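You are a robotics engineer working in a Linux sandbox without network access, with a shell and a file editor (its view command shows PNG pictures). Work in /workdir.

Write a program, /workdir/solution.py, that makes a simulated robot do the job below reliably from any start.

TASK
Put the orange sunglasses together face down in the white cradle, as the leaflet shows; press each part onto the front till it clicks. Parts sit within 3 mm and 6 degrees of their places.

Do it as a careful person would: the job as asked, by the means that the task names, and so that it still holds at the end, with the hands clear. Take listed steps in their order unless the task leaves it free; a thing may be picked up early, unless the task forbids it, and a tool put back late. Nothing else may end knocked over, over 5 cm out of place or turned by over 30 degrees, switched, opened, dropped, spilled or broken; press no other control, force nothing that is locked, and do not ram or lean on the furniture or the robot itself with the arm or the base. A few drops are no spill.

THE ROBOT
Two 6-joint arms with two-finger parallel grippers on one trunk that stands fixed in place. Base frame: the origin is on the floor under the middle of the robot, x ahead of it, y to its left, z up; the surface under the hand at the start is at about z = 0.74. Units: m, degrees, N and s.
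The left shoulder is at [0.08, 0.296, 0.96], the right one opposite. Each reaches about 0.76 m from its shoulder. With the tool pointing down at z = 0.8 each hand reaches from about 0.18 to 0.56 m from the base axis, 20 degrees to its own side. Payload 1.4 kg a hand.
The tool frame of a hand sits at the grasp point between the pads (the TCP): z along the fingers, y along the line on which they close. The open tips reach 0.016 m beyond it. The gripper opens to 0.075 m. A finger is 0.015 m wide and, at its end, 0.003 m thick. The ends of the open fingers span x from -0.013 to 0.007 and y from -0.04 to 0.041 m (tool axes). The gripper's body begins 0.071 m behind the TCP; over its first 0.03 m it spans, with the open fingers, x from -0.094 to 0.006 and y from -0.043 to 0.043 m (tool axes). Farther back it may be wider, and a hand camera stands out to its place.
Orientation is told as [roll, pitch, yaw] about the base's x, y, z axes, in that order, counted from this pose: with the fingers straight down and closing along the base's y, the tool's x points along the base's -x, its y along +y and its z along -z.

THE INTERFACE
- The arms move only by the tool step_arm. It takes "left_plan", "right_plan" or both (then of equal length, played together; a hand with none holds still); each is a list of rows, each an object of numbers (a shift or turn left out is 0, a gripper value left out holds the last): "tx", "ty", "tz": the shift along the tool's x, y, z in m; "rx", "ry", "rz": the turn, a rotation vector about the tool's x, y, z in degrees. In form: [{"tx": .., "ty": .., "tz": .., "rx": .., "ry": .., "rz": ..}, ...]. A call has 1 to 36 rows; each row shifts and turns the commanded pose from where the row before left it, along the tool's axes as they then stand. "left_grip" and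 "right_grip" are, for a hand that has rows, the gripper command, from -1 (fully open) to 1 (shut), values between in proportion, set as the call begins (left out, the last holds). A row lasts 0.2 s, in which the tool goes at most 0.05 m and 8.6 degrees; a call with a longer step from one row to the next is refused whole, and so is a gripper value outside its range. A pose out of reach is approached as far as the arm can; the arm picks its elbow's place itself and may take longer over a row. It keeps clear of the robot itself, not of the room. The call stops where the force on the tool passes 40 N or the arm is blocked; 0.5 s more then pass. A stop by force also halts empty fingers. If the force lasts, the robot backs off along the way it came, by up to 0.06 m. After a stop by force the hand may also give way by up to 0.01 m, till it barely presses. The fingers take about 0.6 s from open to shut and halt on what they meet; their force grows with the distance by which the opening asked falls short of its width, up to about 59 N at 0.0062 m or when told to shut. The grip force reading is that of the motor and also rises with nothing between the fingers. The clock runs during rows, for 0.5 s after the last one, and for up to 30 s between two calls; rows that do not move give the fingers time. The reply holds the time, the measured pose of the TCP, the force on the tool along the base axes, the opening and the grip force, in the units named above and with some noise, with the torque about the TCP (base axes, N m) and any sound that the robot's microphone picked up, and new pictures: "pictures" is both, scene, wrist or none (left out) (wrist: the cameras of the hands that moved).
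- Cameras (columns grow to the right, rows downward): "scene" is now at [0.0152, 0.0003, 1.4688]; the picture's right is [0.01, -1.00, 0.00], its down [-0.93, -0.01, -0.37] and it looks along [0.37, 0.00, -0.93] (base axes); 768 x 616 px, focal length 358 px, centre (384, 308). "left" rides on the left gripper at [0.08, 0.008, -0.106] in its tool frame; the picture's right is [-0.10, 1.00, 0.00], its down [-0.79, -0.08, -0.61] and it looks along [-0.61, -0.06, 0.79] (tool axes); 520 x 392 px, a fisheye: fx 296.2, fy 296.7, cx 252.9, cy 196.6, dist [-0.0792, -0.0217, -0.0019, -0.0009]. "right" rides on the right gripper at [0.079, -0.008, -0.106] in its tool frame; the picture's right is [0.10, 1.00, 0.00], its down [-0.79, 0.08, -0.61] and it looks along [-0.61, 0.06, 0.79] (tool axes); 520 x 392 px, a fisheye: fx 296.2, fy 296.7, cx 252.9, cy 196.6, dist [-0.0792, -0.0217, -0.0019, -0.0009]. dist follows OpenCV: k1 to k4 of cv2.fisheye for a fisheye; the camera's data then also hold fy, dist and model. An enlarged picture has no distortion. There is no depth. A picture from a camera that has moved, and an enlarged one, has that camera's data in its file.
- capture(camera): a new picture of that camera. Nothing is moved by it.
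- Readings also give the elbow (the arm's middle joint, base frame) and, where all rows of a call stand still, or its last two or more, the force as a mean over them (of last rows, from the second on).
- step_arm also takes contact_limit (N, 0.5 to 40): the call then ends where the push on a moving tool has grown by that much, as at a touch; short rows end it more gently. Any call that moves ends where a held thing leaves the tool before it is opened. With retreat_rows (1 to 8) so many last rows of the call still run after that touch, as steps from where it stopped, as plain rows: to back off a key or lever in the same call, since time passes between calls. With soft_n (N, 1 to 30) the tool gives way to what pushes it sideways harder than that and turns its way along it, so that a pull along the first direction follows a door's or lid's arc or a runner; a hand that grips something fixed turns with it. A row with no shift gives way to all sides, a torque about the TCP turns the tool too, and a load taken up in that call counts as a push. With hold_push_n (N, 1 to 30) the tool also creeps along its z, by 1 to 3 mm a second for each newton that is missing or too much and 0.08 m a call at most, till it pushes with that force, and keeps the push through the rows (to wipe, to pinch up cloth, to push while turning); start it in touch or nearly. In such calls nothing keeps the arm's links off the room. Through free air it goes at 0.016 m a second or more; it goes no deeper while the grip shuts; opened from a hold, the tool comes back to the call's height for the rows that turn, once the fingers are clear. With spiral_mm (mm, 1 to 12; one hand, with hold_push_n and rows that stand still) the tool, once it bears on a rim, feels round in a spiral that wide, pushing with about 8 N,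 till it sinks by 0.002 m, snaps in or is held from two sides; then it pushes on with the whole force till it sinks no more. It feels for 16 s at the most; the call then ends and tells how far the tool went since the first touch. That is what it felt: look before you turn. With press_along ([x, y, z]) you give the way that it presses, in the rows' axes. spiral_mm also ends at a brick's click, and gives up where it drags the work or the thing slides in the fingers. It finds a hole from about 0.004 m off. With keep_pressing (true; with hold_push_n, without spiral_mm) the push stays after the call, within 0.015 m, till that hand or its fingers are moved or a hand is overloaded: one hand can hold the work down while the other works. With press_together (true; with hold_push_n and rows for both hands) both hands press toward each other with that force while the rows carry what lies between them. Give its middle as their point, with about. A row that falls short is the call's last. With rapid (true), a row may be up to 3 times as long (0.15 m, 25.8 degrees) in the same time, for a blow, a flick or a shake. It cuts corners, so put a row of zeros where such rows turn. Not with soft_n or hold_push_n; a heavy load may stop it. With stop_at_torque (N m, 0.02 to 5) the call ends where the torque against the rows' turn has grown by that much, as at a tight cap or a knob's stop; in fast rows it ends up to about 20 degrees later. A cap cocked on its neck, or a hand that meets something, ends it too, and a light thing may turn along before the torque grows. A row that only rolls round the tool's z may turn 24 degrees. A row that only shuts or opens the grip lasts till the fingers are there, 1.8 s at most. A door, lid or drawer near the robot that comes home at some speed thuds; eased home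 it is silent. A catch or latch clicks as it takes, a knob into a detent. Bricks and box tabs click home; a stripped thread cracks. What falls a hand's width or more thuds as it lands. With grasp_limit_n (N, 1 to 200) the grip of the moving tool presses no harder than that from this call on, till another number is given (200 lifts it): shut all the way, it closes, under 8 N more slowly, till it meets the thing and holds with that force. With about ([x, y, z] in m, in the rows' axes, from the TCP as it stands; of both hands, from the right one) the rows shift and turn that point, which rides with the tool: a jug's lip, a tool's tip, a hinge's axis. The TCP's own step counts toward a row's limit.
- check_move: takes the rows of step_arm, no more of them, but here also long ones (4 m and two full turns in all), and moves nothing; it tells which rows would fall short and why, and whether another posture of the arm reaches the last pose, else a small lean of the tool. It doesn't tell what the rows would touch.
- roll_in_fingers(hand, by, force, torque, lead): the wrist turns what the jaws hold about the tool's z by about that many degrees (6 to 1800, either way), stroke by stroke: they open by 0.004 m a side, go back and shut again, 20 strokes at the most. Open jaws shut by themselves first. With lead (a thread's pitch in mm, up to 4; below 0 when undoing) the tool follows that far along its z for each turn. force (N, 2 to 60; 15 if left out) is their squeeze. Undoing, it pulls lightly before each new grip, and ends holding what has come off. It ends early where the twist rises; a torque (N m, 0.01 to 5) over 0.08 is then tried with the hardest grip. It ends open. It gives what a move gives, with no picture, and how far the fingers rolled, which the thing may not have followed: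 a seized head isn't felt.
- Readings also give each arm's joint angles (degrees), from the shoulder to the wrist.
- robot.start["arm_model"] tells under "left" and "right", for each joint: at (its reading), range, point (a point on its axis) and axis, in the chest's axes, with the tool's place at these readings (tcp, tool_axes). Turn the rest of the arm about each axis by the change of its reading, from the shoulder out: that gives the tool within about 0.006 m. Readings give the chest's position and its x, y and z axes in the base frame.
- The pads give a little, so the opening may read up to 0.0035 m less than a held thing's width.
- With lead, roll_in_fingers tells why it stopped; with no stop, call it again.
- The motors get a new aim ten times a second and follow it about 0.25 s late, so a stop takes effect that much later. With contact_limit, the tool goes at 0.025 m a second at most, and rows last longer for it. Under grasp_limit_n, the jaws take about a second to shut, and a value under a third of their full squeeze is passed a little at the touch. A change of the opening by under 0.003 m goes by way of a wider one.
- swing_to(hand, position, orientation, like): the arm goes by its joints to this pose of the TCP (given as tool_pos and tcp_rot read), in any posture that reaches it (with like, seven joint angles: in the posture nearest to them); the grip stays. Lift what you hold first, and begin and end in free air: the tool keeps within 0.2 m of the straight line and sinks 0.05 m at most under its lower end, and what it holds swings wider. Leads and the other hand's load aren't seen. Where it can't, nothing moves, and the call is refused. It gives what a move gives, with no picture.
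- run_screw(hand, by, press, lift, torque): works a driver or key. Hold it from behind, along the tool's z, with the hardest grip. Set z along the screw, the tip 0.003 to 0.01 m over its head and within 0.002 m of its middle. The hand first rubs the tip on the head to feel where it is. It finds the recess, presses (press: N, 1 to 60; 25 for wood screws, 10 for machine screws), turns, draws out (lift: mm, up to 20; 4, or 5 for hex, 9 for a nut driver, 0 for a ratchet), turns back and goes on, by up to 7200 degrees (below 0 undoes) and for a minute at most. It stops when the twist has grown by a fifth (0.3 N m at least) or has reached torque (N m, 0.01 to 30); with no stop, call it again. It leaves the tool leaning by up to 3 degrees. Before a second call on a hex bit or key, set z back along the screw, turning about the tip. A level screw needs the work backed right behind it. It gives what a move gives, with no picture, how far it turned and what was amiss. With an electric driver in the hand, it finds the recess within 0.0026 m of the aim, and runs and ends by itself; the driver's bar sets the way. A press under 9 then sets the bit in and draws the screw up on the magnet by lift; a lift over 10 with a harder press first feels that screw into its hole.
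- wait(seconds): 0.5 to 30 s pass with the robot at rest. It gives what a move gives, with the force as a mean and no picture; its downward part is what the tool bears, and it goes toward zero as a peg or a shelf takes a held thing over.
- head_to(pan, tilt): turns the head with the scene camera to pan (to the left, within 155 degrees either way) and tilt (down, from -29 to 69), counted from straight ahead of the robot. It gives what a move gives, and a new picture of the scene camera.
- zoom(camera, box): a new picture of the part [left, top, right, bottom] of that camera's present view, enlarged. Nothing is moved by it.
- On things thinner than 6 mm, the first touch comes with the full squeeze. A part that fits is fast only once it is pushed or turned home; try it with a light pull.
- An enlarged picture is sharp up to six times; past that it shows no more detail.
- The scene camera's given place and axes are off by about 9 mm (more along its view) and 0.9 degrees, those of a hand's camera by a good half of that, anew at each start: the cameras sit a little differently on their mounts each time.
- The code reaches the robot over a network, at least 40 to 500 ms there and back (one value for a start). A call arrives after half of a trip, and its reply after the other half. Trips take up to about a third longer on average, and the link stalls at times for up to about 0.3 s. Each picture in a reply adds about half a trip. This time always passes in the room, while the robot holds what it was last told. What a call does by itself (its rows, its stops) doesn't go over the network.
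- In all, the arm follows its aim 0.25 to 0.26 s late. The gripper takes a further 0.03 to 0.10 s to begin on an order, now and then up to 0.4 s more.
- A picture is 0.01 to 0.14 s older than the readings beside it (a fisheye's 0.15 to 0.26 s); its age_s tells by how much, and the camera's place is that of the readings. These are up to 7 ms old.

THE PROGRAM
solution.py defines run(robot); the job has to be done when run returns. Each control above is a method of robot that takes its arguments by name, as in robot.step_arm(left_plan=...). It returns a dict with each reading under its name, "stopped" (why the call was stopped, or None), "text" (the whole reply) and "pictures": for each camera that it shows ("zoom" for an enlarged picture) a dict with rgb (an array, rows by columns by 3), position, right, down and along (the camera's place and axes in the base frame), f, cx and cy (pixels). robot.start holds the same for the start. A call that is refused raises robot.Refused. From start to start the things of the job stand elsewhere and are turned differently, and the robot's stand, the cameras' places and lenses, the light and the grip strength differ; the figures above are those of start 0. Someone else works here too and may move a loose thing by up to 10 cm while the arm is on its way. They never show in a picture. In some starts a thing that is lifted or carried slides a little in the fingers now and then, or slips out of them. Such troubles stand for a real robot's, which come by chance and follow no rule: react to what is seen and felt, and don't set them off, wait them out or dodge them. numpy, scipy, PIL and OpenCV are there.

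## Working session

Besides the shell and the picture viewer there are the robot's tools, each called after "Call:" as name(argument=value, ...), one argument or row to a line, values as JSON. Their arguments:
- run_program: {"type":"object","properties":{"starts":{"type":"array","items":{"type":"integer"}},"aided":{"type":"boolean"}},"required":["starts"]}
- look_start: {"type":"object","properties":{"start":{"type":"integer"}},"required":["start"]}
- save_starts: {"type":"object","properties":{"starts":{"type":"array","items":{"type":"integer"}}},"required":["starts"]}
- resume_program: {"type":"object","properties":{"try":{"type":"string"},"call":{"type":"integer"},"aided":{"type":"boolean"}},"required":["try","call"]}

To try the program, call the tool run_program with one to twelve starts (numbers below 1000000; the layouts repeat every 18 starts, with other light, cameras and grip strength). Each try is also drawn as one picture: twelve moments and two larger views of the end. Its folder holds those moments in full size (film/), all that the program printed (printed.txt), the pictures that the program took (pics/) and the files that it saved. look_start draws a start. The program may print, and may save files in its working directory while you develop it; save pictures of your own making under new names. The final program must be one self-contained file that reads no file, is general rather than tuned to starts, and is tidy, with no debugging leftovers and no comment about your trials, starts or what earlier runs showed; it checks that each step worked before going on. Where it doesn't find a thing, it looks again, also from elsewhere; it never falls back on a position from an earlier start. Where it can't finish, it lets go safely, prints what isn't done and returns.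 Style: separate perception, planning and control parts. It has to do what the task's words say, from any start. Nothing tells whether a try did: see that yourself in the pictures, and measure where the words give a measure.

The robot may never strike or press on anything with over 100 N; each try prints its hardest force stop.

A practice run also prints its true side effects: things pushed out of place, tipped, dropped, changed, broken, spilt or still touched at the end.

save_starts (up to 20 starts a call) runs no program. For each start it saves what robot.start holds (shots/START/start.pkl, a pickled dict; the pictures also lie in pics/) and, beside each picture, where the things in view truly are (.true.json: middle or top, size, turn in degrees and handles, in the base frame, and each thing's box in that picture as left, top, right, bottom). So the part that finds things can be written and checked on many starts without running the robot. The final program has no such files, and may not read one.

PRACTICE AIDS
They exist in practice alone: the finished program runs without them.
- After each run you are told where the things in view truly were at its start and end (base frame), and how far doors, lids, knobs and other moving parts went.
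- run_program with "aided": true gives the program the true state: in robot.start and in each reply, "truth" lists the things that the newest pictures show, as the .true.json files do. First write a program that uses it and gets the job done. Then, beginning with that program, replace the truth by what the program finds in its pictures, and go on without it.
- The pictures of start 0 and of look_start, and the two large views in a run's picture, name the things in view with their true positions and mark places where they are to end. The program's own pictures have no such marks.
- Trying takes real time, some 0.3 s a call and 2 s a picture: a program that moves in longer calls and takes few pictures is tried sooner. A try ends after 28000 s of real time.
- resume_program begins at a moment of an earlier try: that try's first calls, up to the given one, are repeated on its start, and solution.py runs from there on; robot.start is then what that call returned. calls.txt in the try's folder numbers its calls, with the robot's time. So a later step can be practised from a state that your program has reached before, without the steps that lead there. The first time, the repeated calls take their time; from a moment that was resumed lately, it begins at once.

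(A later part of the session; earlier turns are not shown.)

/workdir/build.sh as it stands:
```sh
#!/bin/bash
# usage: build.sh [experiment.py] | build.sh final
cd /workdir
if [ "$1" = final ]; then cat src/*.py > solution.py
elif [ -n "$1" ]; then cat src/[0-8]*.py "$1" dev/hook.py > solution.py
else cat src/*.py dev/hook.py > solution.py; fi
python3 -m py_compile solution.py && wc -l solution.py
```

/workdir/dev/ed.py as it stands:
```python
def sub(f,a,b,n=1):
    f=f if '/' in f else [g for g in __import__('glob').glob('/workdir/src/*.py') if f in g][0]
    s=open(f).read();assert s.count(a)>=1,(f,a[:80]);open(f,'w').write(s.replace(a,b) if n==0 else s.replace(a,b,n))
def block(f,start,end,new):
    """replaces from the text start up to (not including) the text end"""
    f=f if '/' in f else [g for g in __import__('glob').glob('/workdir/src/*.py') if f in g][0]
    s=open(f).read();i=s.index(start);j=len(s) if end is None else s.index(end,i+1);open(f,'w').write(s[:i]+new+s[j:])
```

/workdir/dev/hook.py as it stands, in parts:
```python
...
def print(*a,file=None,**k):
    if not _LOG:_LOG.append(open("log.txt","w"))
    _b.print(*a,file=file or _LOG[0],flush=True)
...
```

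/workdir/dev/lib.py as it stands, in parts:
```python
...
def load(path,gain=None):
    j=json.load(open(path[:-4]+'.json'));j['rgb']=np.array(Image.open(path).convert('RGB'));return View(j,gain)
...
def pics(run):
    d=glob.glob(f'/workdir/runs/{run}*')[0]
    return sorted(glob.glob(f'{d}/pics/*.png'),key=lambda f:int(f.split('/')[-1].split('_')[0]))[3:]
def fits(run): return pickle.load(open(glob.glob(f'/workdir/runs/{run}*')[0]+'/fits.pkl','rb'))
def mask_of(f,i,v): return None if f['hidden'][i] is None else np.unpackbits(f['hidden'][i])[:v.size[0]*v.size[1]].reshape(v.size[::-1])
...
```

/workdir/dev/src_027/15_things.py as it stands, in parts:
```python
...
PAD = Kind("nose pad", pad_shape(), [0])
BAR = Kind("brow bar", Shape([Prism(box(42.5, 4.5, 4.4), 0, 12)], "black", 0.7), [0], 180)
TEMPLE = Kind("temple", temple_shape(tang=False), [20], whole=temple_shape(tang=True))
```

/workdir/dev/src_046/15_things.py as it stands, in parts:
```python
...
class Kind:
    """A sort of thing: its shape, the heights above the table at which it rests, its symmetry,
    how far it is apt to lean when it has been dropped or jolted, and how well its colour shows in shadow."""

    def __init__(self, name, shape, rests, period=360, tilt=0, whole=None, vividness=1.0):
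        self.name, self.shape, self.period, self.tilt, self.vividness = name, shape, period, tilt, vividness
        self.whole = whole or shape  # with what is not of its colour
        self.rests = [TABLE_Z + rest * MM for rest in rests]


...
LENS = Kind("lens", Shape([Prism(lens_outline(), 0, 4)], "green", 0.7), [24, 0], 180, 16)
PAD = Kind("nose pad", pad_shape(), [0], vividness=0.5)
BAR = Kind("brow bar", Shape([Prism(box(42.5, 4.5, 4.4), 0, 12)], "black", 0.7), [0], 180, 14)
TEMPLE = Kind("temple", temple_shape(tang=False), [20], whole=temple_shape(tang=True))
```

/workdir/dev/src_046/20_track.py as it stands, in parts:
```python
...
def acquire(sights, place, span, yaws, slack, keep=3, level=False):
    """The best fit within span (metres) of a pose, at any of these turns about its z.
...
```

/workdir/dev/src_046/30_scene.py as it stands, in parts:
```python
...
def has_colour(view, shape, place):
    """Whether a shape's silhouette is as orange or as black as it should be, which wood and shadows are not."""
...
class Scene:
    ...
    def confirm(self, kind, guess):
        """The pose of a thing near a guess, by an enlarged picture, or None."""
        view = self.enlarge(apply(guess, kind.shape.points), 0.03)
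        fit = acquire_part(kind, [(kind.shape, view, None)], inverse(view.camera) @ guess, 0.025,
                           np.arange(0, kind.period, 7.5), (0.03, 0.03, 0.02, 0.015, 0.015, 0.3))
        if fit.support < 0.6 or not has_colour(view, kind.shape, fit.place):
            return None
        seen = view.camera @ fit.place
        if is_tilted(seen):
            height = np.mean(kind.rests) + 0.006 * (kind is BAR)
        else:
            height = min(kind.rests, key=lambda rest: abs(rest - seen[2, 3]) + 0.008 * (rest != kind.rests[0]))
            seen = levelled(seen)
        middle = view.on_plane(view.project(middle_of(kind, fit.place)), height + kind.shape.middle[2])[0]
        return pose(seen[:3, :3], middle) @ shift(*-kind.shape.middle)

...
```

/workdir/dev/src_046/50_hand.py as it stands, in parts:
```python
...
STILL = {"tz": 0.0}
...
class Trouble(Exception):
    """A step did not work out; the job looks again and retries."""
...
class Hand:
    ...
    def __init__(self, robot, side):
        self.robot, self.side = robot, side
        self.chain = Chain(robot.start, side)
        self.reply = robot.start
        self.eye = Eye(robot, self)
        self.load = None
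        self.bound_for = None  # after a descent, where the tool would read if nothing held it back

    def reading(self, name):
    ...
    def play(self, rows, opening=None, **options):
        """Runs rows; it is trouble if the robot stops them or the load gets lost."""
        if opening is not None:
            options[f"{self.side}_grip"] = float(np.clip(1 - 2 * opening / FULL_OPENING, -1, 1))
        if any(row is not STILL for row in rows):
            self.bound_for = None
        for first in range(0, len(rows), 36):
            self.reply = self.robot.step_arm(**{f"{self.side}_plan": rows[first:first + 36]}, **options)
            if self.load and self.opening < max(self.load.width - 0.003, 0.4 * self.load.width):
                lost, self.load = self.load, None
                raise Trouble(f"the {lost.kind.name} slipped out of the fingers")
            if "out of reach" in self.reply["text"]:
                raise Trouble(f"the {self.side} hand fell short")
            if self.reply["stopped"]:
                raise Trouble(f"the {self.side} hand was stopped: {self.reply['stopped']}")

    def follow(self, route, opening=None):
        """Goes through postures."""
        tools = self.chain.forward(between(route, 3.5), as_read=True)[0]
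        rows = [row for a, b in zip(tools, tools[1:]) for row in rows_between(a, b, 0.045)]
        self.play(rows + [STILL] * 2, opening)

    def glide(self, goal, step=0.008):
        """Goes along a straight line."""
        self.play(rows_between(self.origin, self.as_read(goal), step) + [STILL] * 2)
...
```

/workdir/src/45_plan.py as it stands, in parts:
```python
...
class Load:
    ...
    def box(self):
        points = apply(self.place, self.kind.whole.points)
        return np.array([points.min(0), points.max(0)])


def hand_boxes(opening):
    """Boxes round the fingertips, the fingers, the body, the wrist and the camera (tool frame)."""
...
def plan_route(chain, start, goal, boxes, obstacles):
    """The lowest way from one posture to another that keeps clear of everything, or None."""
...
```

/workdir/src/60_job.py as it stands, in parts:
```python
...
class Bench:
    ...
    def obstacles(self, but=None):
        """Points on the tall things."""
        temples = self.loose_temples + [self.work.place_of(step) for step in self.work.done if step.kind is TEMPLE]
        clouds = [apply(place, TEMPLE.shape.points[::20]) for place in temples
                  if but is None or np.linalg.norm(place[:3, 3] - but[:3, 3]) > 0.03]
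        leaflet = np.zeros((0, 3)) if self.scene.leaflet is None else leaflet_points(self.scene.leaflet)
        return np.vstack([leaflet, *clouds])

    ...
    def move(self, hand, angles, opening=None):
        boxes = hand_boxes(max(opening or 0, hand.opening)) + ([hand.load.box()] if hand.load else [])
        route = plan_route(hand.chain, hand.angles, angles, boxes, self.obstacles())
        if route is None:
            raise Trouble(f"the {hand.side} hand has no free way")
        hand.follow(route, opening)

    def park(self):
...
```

```bash
cd /workdir && python3 dev/brief.py 046 | cut -c1-300 | grep -v "^ *\[[0-9]* f[0-9]*\] \(right\|left\) lens.*H[0-9]\.[0-9] $" | head -90
```

```text
##### 046_start2032
 [35 f16] front left 0 0 0 : sssL(-0.,0.6,2.4)  2x(-0.,0.5,7.9) 1x(0.7,0.6,2.) G-0.0 3x(-0.2,-0.,5.2) D1.9 1x(-0.3,0.2,1.6) front ['-0.2', '-0.'] 
 [70 f43] right lens left 0 -90 0 : sssL(-0.3,0.,0.3)  3x(0.5,-0.3,4.6) D1.5 F5! 
 [100 f71] left lens left 0 -90 0 : sssL(0.1,-0.1,0.6)  3x(0.1,0.6,4.8) D1.5 F2! 
 [131 f99] nose pad left 0 180 23 (302.4,140.8,740.0 yaw 120.0: ssS-1.3 ssL(-0.3,-1.2,0.8) 
 [152 f104] nose pad left 0 0 0 : ssS-0.5 ssL(0.,0.4,-0.2)  2x(-0.5,0.7,9.7) 1x(-0.3,-0.2,4.2) G1.6 2x(-0.2,0.2,8.3) D1.5! 
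 [187 f135] brow bar left 0 -90 0 : sssL(0.1,-0.1,1.)  2x(-0.8,-0.4,9.6) 1x(-1.3,0.,7.1) G-1.3 2x(0.1,-0.4,7.6) D1.2 1x(-0.,-0.8,0.9) F4! check [-1.1 -0.6 -0.1] True 
 [226 f178] left temple left 10 0 8 : ssssL(0.8,-0.2,-1.3) L(-0.2,-0.2,0.4) 1x(0.2,0.1,14.3)  1x(0.3,0.5,13.) G-4.0  2x(-0.3,0.3,12.1) D0.7 1x(0.6,-0.,3.3) P2 P10! 
 [264 f221] right temple right 20 0 14 : sssssL(-0.5,0.7,-2.6)  1x(1.4,1.,14.5)  1x(1.5,1.,5.6) G3.4  5x(0.1,0.3,12.1) D0.0 1x(-0.2,-0.,2.7) P2 P10! check [ 0.2 -0.5  0.2] True 
##### 046_start2038
 [32 f15] front left 0 0 0 : sssL(-0.1,-1.,1.1)  2x(0.1,0.5,7.5) 1x(-0.2,-0.1,2.) G-0.0 5x(0.5,0.1,4.4) D1.7 1x(-0.2,0.2,0.3) front ['0.5', '0.1'] 
 [70 f46] right lens left 0 -90 0 : sssL(0.5,0.,0.5)  2x(0.3,0.2,4.7) D1.2 F6! 
 [101 f68] left lens left 0 -90 0 : sssL(0.2,-0.,-0.1)  5x(-0.2,0.2,4.3) D0.9 F3! 
 [136 f102] nose pad right 30 0 21 : ssS-1.3 ssL(0.1,0.3,0.2)  3x(-0.8,-0.3,9.8) 1x(-1.2,0.2,5.3) G0.5 1x(0.2,-0.2,8.9) D0.5! 
 [170 f133] brow bar left 0 90 29 (300.0,-40.0,740.0 yaw 90.0: sssL(-0.6,-0.2,0.3) 
 [188 f139] brow bar left 0 -90 0 : sssL(0.2,0.1,0.6)  2x(0.6,0.8,10.) 1x(-0.,0.7,4.6) G1.2 2x(0.1,0.,8.8) D1.2! check [-0.4 -0.9 -0.1] True 
 [221 f176] left temple left 50 0 38 : sssssL(-0.4,1.7,-1.3)  1x(-0.8,2.1,16.5)  1x(1.7,6.8,9.2) G-0.2  3x(-0.1,-0.7,10.9) D1.2 1x(0.2,-0.,3.9) P2 P11! 
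 [263 f218] right temple right 20 0 14 : sssL(0.1,1.3,0.5)  2x(1.3,-0.5,13.)  1x(0.1,0.2,12.8) G-3.8  3x(-0.1,0.3,10.6) D0.7 1x(-0.1,-0.3,3.9) P2 P10! check [ 1.3  0.  -0.5] True 
##### 046_start2039
 [32 f15] front left 0 0 0 : sssL(-0.,0.5,0.2)  2x(0.7,-1.2,7.6) ** [50 f26] the front slipped out of the fingers 
 [56 f27] front left 0 0 0 : sssL(0.,-0.2,0.9)  2x(0.7,0.,7.) 1x(0.9,0.1,2.) G-0.0 8x(1.,0.4,5.) D0.9 1x(0.3,-0.1,0.2) front ['0.2', '-0.2'] 
 [103 f64] right lens left 0 -90 0 : sssL(0.2,0.,0.6)  3x(-0.5,-0.1,4.9) D1.5 F6! 
 [134 f90] left lens left 0 -90 0 : sssL(0.9,0.1,-0.5)  3x(0.2,0.3,4.3) D1.1 F6! 
 [167 f116] nose pad left 0 180 18 (304.8,26.4,740.0 yaw 150.0: ssS1.2 ssL(-0.1,1.3,1.5) 
 [189 f123] nose pad left 0 0 0 : ssS1.2 ssL(0.2,3.9,-3.1)  1x(-0.1,1.1,10.8) 1x(-0.4,-0.4,1.1) G4.7 4x(0.2,0.4,8.9) D1.6 1x(-0.6,-0.5,1.2) 
 [226 f164] brow bar right 25 90 18 : ssssL(-0.5,-0.1,1.4)  3x(-0.,0.9,10.9) 1x(0.1,0.9,3.6) G2.2 1x(-0.2,0.2,7.1) D1.2! check [-0.3 -0.1 -0.1] True 
 [261 f200] left temple right 40 0 29 : sssL(-0.2,-0.6,-1.7)  1x(1.7,-1.8,11.4)  1x(1.1,-0.6,10.8) G-1.8  6x(-0.9,0.3,11.1) D0.4 1x(-0.3,0.5,2.9) P1 P4 P7! 
 [306 f252] right temple right 15 0 10 : ssssL(-0.3,0.4,-1.4)  2x(-0.5,-0.6,15.1)  1x(0.2,-0.7,9.5) G-0.5  5x(-0.2,0.3,13.) D-1.3 1x(-0.1,-0.4,1.) P7! check [ 0.2 -0.5 -0.4] True 
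##### 046_start2040
 [34 f16] front left 15 0 11 : sssL(-0.1,1.3,1.8)  1x(-0.1,0.1,6.6) 1x(1.1,0.5,2.2) G-0.2 4x(0.5,-0.4,4.9) D2.1 1x(0.2,-0.3,1.8)  2x(-0.2,0.3,4.2) D1.5 1x(-0.5,0.4,0.9) front ['-1.', '-0.3'] 
 [77 f50] right lens left 0 -90 0 : sssL(0.8,-0.,2.4)  3x(-0.5,0.5,5.3) D3.0 F5! 
 [108 f76] left lens left 0 90 0 : sssL(-0.3,0.,-0.6)  3x(0.4,-0.2,4.4) D0.7 F8! 
 [141 f102] nose pad right 5 0 25 (363.2,5.6,740.0 yaw -30.0: ssS-2.9 ssL(-0.2,2.,-0.5) 
 [164 f107] nose pad left 0 0 0 : ssS1.1 sssL(-0.,1.2,0.4)  1x(-0.8,0.8,11.8) 1x(-0.2,1.1,4.) G1.8 5x(0.4,0.2,7.9) D0.9! 
 [206 f147] brow bar left 0 90 21 (340.0,-12.0,740.0 yaw 30.0: sssL(1.2,-0.,-0.9) 
 [223 f151] brow bar left 0 90 0 : sssL(0.3,-0.,1.)  4x(-0.,0.6,11.3) 1x(1.6,0.3,5.5) G0.3 5x(0.1,-0.3,9.) D0.8 1x(0.1,-0.3,0.1) F2 P9! check [ 0.7 -0.9  0.5] True 
 [277 f216] left temple left 30 0 22 : sssL(0.2,1.9,-0.7)  1x(-0.9,2.3,17.5) L(-0.1,1.9,-4.5) 1x(-1.2,5.5,6.8) G2.2  2x(0.4,0.2,11.5) D-0.0 1x(0.6,0.9,2.6) P4! 
 [310 f252] right temple right 35 0 24 : sssL(-0.,0.5,0.9)  1x(-0.8,2.5,15.)  1x(-0.8,2.6,9.6) G-0.6  4x(0.1,-0.1,12.3) D1.2 1x(0.1,0.2,3.7) P3! check [ 1.7 -0.4 -0. ] True slide [ 0.3 -1.   0.1] 3.2 10.3 slide [ 0.2 -1.   0.1] 3.1 11.3 slide [ 0.2 -1.1  0.1] 3.2 10.2 slide [ 0.3 -1.   0.1] 3.1 9.9 
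##### 046_start2041
 [33 f15] front left 25 0 18 : sssssL(-0.,-1.2,-0.5)  2x(0.3,1.4,6.7) 1x(-0.3,1.,2.) G-0.0 2x(0.2,0.1,3.6) D0.5 1x(-0.1,0.5,-0.8) front ['-0.3', '-0.5'] 
 [70 f42] right lens left 25 -90 25 : sssL(1.1,-0.1,-0.5) ** [81 f46] the lens slipped out of the fingers 
 [88 f48] right lens left 25 -90 28 : ssssL(0.4,0.,0.8)  5x(0.3,-0.7,5.2) D1.5 F4! 
 [125 f83] left lens left 0 90 2 : sssL(-1.,-0.1,0.8)  6x(0.1,-0.6,4.1) D1.8 F3 P7! 
 [166 f123] nose pad right 35 0 27 : ssS-3.2 sssL(-0.1,-1.4,0.3)  2x(0.4,1.,10.9) 1x(-0.9,3.1,4.6) G1.2 4x(-0.1,-0.1,7.1) D1.7 1x(0.,0.2,1.2) F3 P9! 
 [214 f171] brow bar left 40 -90 31 : ** [216 f172] the brow bar is not where it was 
 [222 f173] brow bar left 40 -90 31 : sssL(0.3,-0.2,0.6)  3x(-0.1,-0.9,9.8) 1x(0.2,-1.4,4.8) G1.0 1x(-0.1,0.2,8.4) D0.5! check [-0.3  0.   0.2] True 
 [253 f212] left temple right 55 0 38 : sssL(0.2,-0.5,-0.4)  1x(2.1,-1.8,13.6)  1x(0.5,0.2,9.9) G-0.9  2x(-0.4,0.3,12.1) D0.4 1x(0.7,1.3,3.1) P3 P5! 
 [289 f248] right temple right 30 0 21 : sssL(-0.2,0.9,0.1)  1x(1.4,1.7,14.7)  1x(2.1,0.8,9.2) G-0.2  3x(-0.3,-0.1,12.1) D-0.6 1x(-0.4,0.2,2.) P3! check [-0.  -0.2 -0.2] True 
##### 046_start2042
 [33 f15] front left 0 0 0 : ssssL(-0.,-0.9,1.2)  2x(-0.2,-0.2,8.1) 1x(0.1,-0.4,2.1) G-0.1 4x(-0.6,0.,4.2) D1.1 1x(-0.5,0.7,0.3) front ['-0.4', '0.3'] 
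 [71 f45] right lens left 0 -90 11 : sssL(-0.,-0.1,0.1)  5x(0.,-0.6,4.8) D1.0 F4 P10! 
 [107 f79] left lens left 0 -90 0 : sssL(-0.5,0.1,0.)  4x(0.5,0.2,4.9) D1.0 F6! 
 [142 f112] nose pad left 5 0 5 : ssS-0.9 ssL(-0.1,3.3,1.7)  2x(-0.5,1.1,11.1) 1x(-0.5,0.7,3.) G2.8 1x(-0.,0.,8.7) D1.9 1x(-0.4,-0.4,1.7) F6! 
 [181 f151] brow bar right 0 90 25 (484.0,-60.0,740.0 yaw 90.0: sssss** [192 f156] the fingers missed the brow bar ** [195 f156] the right hand has no free way ** [195 f156] the right hand has no free way ** [195 f156] the right hand has no free way ** [195 f156] the right hand has no free way ** [1
   Stopped, as the right hand has no free way. Not fitted: brow bar, left temple, right temple.
##### 046_start2043
 [33 f15] front left 0 0 0 : sssL(-0.1,-0.6,0.2)  2x(-0.6,-0.6,7.6) 1x(-1.,-1.1,2.) G-0.0 1x(0.4,-0.2,4.9) D-0.1 1x(-0.2,-0.5,-0.6) front ['-0.2', '-0.6'] 
 [64 f38] right lens left -15 180 30 (248.0,0.0,740.0 yaw 90.0: sssL(0.,-0.7,-0.) 
 [80 f42] right lens left 0 -90 0 : ssssL(-0.4,-0.,0.7)  5x(0.1,-0.1,4.4) D2.0 F3 P9! 
 [118 f77] left lens left -15 180 30 (252.0,16.0,740.0 yaw 90.0: sssL(0.,-0.4,1.1) 
 [134 f81] left lens left 0 -90 0 : sssL(1.1,-0.,0.8)  5x(-0.1,0.3,4.4) D1.5 F4 P10! 
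 [170 f115] nose pad left -15 0 30 (289.6,-76.8,740.0 yaw -60.0: ** [173 f116] the nose pad is not where it was 
 [180 f117] nose pad left 0 0 0 : ssS1.0 ssL(0.1,2.1,-2.3)  1x(0.4,0.6,11.6) 1x(0.8,0.2,1.2) G4.6 1x(0.1,0.5,8.1) D1.6! 
 [211 f142] brow bar left 0 -90 3 : sssL(-0.4,-0.2,-0.1)  2x(0.7,0.,10.3) 1x(-0.3,-0.5,5.8) G0.0 4x(-0.1,-0.1,8.6) D1.1 1x(-0.4,-0.5,0.6) F5 P11! check [-1.  -0.8 -0.1] True 
 [255 f193] left temple right 30 0 21 : sssL(0.2,-0.6,0.8)  1x(2.7,-0.2,12.8)  1x(2.6,0.3,11.4) G-2.4  4x(0.2,0.4,10.7) D1.7 1x(-0.6,0.1,4.8) P2 P11! 
 [294 f237] right temple right 10 0 7 : ssssL(-0.4,0.3,1.6)  1x(1.3,0.2,14.1)  1x(2.2,-0.6,8.3) G0.7  3x(-0.6,-0.1,11.6) D-0.1 1x(-0.8,0.,2.6) P3 P12! check [-0.   0.5  0.1] True 
##### 046_start2044
 [32 f15] front left 25 0 18 : sssL(-0.,-0.3,-0.)  2x(-0.3,0.5,7.4) 1x(-0.7,0.1,2.1) G-0.1 7x(0.2,-0.2,4.8) D0.4 1x(-0.1,0.6,-0.5) front ['-0.3', '-0.6'] 
 [75 f50] right lens left 25 -90 30 : sssL(0.5,-0.1,0.5)  4x(-0.4,0.4,5.1) D1.9 F6! 
 [107 f80] left lens left 20 -90 16 : sssL(0.2,-0.1,-0.1)  5x(-0.2,-0.5,5.3) D1.1 F4 P8! 
 [143 f114] nose pad right 20 0 26 : ssS-3.1 ssL(-0.,0.8,-0.4)  3x(0.2,-0.4,10.1) 1x(0.3,-0.5,5.) G0.8 7x(-0.5,0.2,8.7) D0.6! 
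 [190 f169] brow bar right 40 90 28 : sssL(-0.4,-0.,0.9)  4x(-1.9,0.8,12.4) 1x(-2.1,0.9,4.2) G1.6 2x(0.2,0.5,7.5) D4.9 1x(-0.8,1.,5.7)  4x(0.3,0.2,7.5) D1.1 1x(1.9,-0.2,0.7) F1 P7 P9 P14 P18 P21 P25 F2 P5 P10 P13 P17 P20 P24 P27 H1.6 check [-0.2 -0.1  0.4] True 
 [270 f252] left temple right 40 0 30 : sssL(0.3,1.7,1.1)  2x(1.7,-0.2,11.3)  1x(0.3,1.5,10.8) G-1.8  3x(-0.6,0.,12.3) D0.2 1x(-0.6,0.4,2.8) P3 P8! 
 [310 f296] right temple right 25 0 18 : sssL(-0.1,0.4,1.2)  2x(-0.5,1.,14.9)  1x(-0.2,0.6,10.5) G-1.5  3x(0.1,-0.3,9.7) D1.4 1x(0.1,0.5,3.9) P3 P6! check [ 0.1  0.7 -0.1] True 
##### 046_start2045
 [32 f15] front left 5 0 4 : ssssL(0.,1.8,0.6)  2x(-0.1,0.6,7.5) 1x(-0.3,0.3,2.1) G-0.1 3x(0.,-0.1,4.1) D1.5 1x(-0.3,-0.1,0.8) front ['-0.3', '-0.3'] 
 [68 f43] right lens left 0 -90 0 : sssL(0.1,-0.1,1.)  3x(0.1,0.1,3.9) D2.4 F6! 
 [100 f69] left lens left 0 -90 0 : sssL(-0.5,0.,-0.2)  5x(0.1,0.,3.6) D1.0 F5 P10! 
 [136 f105] nose pad left 15 180 25 (354.4,-59.2,740.0 yaw 120.0: ssS-1.0 sssL(0.1,0.9,1.4) ** [153 f111] the nose pad slipped out of the fingers 
 [159 f112] nose pad left 20 180 31 (350.4,-55.2,740.0 yaw 120.0: ssS-1.2 ssL(-0.2,-3.1,2.) 
 [179 f117] nose pad left 0 0 0 : ssS2.0 ssL(0.,-0.7,1.)  1x(1.,0.7,12.2) 1x(1.,-0.7,4.2) G1.6 2x(-0.1,0.5,8.1) D1.2! 
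 [210 f144] brow bar left 0 -90 0 : ** [212 f149] the brow bar is not where it was 
 [218 f150] brow bar left 0 -90 0 : sssL(-0.8,-0.,0.8)  3x(-1.6,-0.5,9.7) 1x(-1.5,-0.1,4.4) G1.4 3x(-0.1,-0.4,9.5) D1.1 1x(0.2,-0.2,0.8) check [-0.1  0.3  0.1] True 
 [256 f197] left temple left 35 0 26 : sssL(0.4,-1.4,-1.7)  1x(0.,2.7,16.9)  1x(0.3,3.7,9.3) G-0.3  4x(-0.2,0.2,11.4) D0.3 1x(0.1,0.2,2.8) P5 P13! 
 [296 f241] right temple right 20 0 14 : ssssL(-0.3,1.2,1.)  2x(-0.9,-1.7,12.8)  1x(-0.4,-2.2,10.7) G-1.7  4x(-0.7,0.1,13.1) D1.8 1x(-0.9,0.1,4.5) P2 P6! check [ 1.5  0.5 -0.2] True 
##### 046_start2046
 [33 f15] front left 0 0 0 : sssL(-0.1,0.4,1.2)  2x(0.7,-0.1,7.) 1x(0.4,-0.4,2.1) G-0.1 1x(0.,-0.3,3.5) D1.2 1x(0.1,0.3,0.4) front ['0.7', '-0.1'] 
 [64 f38] right lens left 0 -90 0 : sssL(-0.,-0.1,0.7)  4x(-0.1,-0.,5.2) D2.0 F4! 
 [96 f70] left lens left 0 -90 0 : ssssL(-0.1,0.,1.3)  3x(0.4,-0.2,3.9) D1.8 F5! 
```

```bash
cd /workdir && python3 - <<'E'
exec(open('/workdir/dev/ed.py').read())
sub('15_things','vividness=0.5)','vividness=0.6)')
sub('15_things','"black", 0.7), [0], 180, 14)','"black", 0.7), [0], 180)')
sub('30_scene','height = np.mean(kind.rests) + 0.006 * (kind is BAR)','height = np.mean(kind.rests)')
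sub('50_hand','''            if self.reply["stopped"]:''','''            if "leant on" in self.reply["text"]:
                raise Trouble(f"the {self.side} arm brushed against something")
            if self.reply["stopped"]:''')
sub('50_hand','''        self.load = None
        self.bound_for = None  #''','''        self.load = None
        self.came_by = self.angles  # the end of its last planned route
        self.bound_for = None  #''')
sub('50_hand','''        self.play(rows + [STILL] * 2, opening)

    def glide''','''        self.play(rows + [STILL] * 2, opening)
        self.came_by = route[-1]

    def glide''')
sub('60_job','''        route = plan_route(hand.chain, hand.angles, angles, boxes, self.obstacles())
        if route is None:
            raise Trouble(f"the {hand.side} hand has no free way")
        hand.follow(route, opening)
''','''        """Takes a hand to a posture; if it is hemmed in, it first goes back the way it came."""
        for way_out in ([hand.angles], [hand.angles, hand.came_by]):
            route = plan_route(hand.chain, way_out[-1], angles, boxes, self.obstacles())
            if route is not None:
                return hand.follow(way_out + route[1:], opening)
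        raise Trouble(f"the {hand.side} hand has no free way")
''')
sub('60_job','''        boxes = hand_boxes(max(opening or 0, hand.opening)) + ([hand.load.box()] if hand.load else [])
        """Takes a hand to a posture; if it is hemmed in, it first goes back the way it came."""
''','''        """Takes a hand to a posture; if it is hemmed in, it first goes back the way it came."""
        boxes = hand_boxes(max(opening or 0, hand.opening)) + ([hand.load.box()] if hand.load else [])
''')
E
cat > dev/q.py <<'E'
exec(open('/workdir/dev/lib.py').read())
for d in sorted(glob.glob('/workdir/runs/04[256]*')):
    run=d.split('/')[-1]
    try:F=fits(run)
    except: continue
    P=pics(run)
    for i,f in enumerate(F):
        if f['tones']==['black'] and len(f['slack'])==6 and abs(f['slack'][2]-.02)<1e-9 and abs(f['slack'][3]-.015)<1e-9:
            v=load(P[int(f['tags'][0][1:])],f['gain'][0]);o=[]
            for sz in (.02,.008,.004):
                g=acquire([(BAR.shape,v,None)],f['prior'],.025,np.arange(0,180,7.5),(.03,.03,sz,.015,.015,.3))
                o.append(f"{g.support:.2f} {(np.linalg.norm(g.place[:3,3])-np.linalg.norm(f['prior'][:3,3]))*1e3:4.0f}")
            print(run,i,*o,sep=' | ',flush=True)
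E
python3 dev/q.py
```

```text
042_start2020 | 186 | 1.00   -7 | 1.00   -6 | 1.00   -3
042_start2020 | 193 | 0.87  -31 | 0.84  -10 | 0.84   -1
042_start2020 | 198 | 0.87  -27 | 0.85   -9 | 0.83   -2
042_start2020 | 208 | 0.86  -28 | 0.85  -10 | 0.84   -3
042_start2020 | 218 | 0.86  -35 | 0.84  -10 | 0.83   -3
042_start2021 | 232 | 1.00    3 | 1.00    2 | 1.00    2
042_start2021 | 238 | 0.40   -5 | 0.41   -1 | 0.41   -0
042_start2021 | 243 | 0.74  -57 | 0.72  -14 | 0.74   -5
042_start2021 | 253 | 0.73  -56 | 0.70  -15 | 0.69   -6
042_start2021 | 267 | 0.65  -49 | 0.67  -11 | 0.68   -3
042_start2021 | 281 | 0.73  -55 | 0.75  -14 | 0.73   -6
042_start2022 | 186 | 1.00   12 | 1.00    9 | 1.00    4
042_start2022 | 192 | 1.00    9 | 1.00    8 | 1.00    5
045_start2026 | 150 | 1.00    1 | 1.00    1 | 1.00    1
045_start2027 | 139 | 1.00   12 | 1.00   10 | 1.00    4
045_start2028 | 136 | 1.00   -8 | 1.00   -7 | 1.00   -4
045_start2029 | 193 | 1.00  -15 | 1.00  -10 | 1.00   -4
045_start2030 | 156 | 1.00   -1 | 1.00   -0 | 1.00   -0
045_start2031 | 146 | 1.00   -4 | 1.00   -4 | 1.00   -2
045_start2033 | 158 | 0.76   12 | 0.75    5 | 0.75    2
045_start2034 | 184 | 1.00    8 | 1.00    7 | 1.00    5
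045_start2035 | 166 | 1.00    0 | 1.00    0 | 1.00    0
045_start2035 | 175 | 1.00   -4 | 1.00   -3 | 1.00   -2
045_start2036 | 160 | 1.00   12 | 1.00    7 | 1.00    3
045_start2037 | 139 | 1.00   15 | 1.00   13 | 1.00    8
046_start2032 | 135 | 1.00   -0 | 1.00   -0 | 1.00   -0
046_start2038 | 133 | 1.00  -14 | 1.00  -12 | 1.00   -5
046_start2039 | 164 | 1.00    8 | 1.00    7 | 1.00    4
046_start2040 | 147 | 1.00   -1 | 1.00   -0 | 1.00   -0
046_start2041 | 171 | 1.00   -2 | 1.00   -2 | 1.00   -1
046_start2041 | 173 | 1.00   -3 | 1.00   -3 | 1.00   -2
046_start2042 | 147 | 0.62  -41 | 0.58   -8 | 0.53   -3
046_start2043 | 142 | 1.00   -2 | 1.00   -1 | 1.00   -1
046_start2044 | 169 | 1.00  -13 | 1.00  -12 | 1.00   -6
046_start2045 | 144 | 1.00    9 | 1.00    7 | 1.00    3
046_start2045 | 150 | 1.00    8 | 1.00    6 | 1.00    3
046_start2047 | 170 | 1.00   14 | 1.00   10 | 1.00    5
046_start2050 | 163 | 1.00   -9 | 1.00   -8 | 1.00   -4
```

```bash
cd /workdir && cat > dev/q.py <<'E'
exec(open('/workdir/dev/lib.py').read())
from collections import defaultdict
R=defaultdict(list)
for d in sorted(glob.glob('/workdir/runs/04[0-6]*')+glob.glob('/workdir/runs/03[6-9]*')):
    try:F=pickle.load(open(d+'/fits.pkl','rb'))
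    except: continue
    for i,f in enumerate(F):
        if len(f['tones'])==1 and len(f['slack'])==6 and abs(f['slack'][2]-.02)<1e-9 and abs(f['slack'][3]-.015)<1e-9:
            R[f['tones'][0]].append((round(float(f['support']),2),d.split('/')[-1].replace('start',''),i))
for t,v in R.items():
    print(t,len(v),np.histogram([x[0] for x in v],np.arange(0,1.11,.1))[0])
    print('  ',[x for x in sorted(v) if .38<x[0]<.68][:50])
E
python3 dev/q.py
```

```text
white 64 [ 0  0  9  0  0  0  0  0  0 55  0]
   []
orange 350 [ 11   3   6   2   4   1   1   9 149 148  16]
   [(0.39, '036_83', 669), (0.44, '036_83', 701), (0.48, '036_83', 685), (0.49, '036_83', 678), (0.49, '036_83', 692), (0.53, '036_83', 651), (0.61, '042_2019', 21)]
green 223 [  0   0   1   0   6   6   6   8  15 144  37]
   [(0.42, '042_2019', 62), (0.46, '042_2018', 69), (0.46, '042_2021', 102), (0.47, '043_2017', 129), (0.49, '042_2018', 75), (0.49, '043_2018', 148), (0.53, '043_2019', 51), (0.54, '042_2018', 81), (0.56, '043_2017', 110), (0.57, '042_2018', 63), (0.59, '043_2017', 94), (0.59, '043_2018', 70), (0.61, '043_2019', 84), (0.62, '036_83', 145), (0.66, '042_2019', 74), (0.66, '043_2019', 98)]
cream 199 [17 24 51 19 11  6 17 15 21 18  0]
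   [(0.39, '046_2046', 141), (0.4, '042_2020', 182), (0.41, '046_2046', 140), (0.42, '042_2020', 161), (0.42, '046_2046', 113), (0.43, '046_2046', 137), (0.44, '042_2020', 153), (0.44, '042_2020', 171), (0.46, '046_2046', 148), (0.48, '046_2046', 160), (0.49, '042_2020', 143), (0.49, '046_2046', 142), (0.5, '042_2020', 146), (0.51, '046_2046', 107), (0.51, '046_2046', 127), (0.52, '042_2020', 176), (0.52, '046_2046', 110), (0.53, '046_2046', 122), (0.63, '045_2032', 132), (0.63, '046_2046', 164), (0.63, '046_2046', 169), (0.65, '045_2032', 107), (0.65, '046_2046', 125), (0.65, '046_2046', 166), (0.66, '045_2032', 119), (0.66, '045_2032', 125), (0.67, '045_2032', 143), (0.67, '046_2046', 158)]
black 58 [ 0  0  0  0  1  0  2  5  4  0 46]
   [(0.4, '042_2021', 238), (0.62, '046_2042', 147), (0.65, '042_2021', 267)]
```

```bash
cd /workdir && python3 - <<'E'
exec(open('/workdir/dev/ed.py').read())
sub('15_things','"black", 0.7), [0], 180)','"black", 0.7), [0], 180, vividness=0.8)')
sub('15_things','and how well its colour shows in shadow','and how well it stands out from shadows')
sub('30_scene','''        if fit.support < 0.6 or not has_colour(view, kind.shape, fit.place):''','''        least = 0.45 if kind is BAR else 0.6  # its shadow looks like a part of it
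        if fit.support < least or not has_colour(view, kind.shape, fit.place):''')
E
./build.sh; rm -rf dev/src_047; cp -r src dev/src_047
```

```text
2357 solution.py
```

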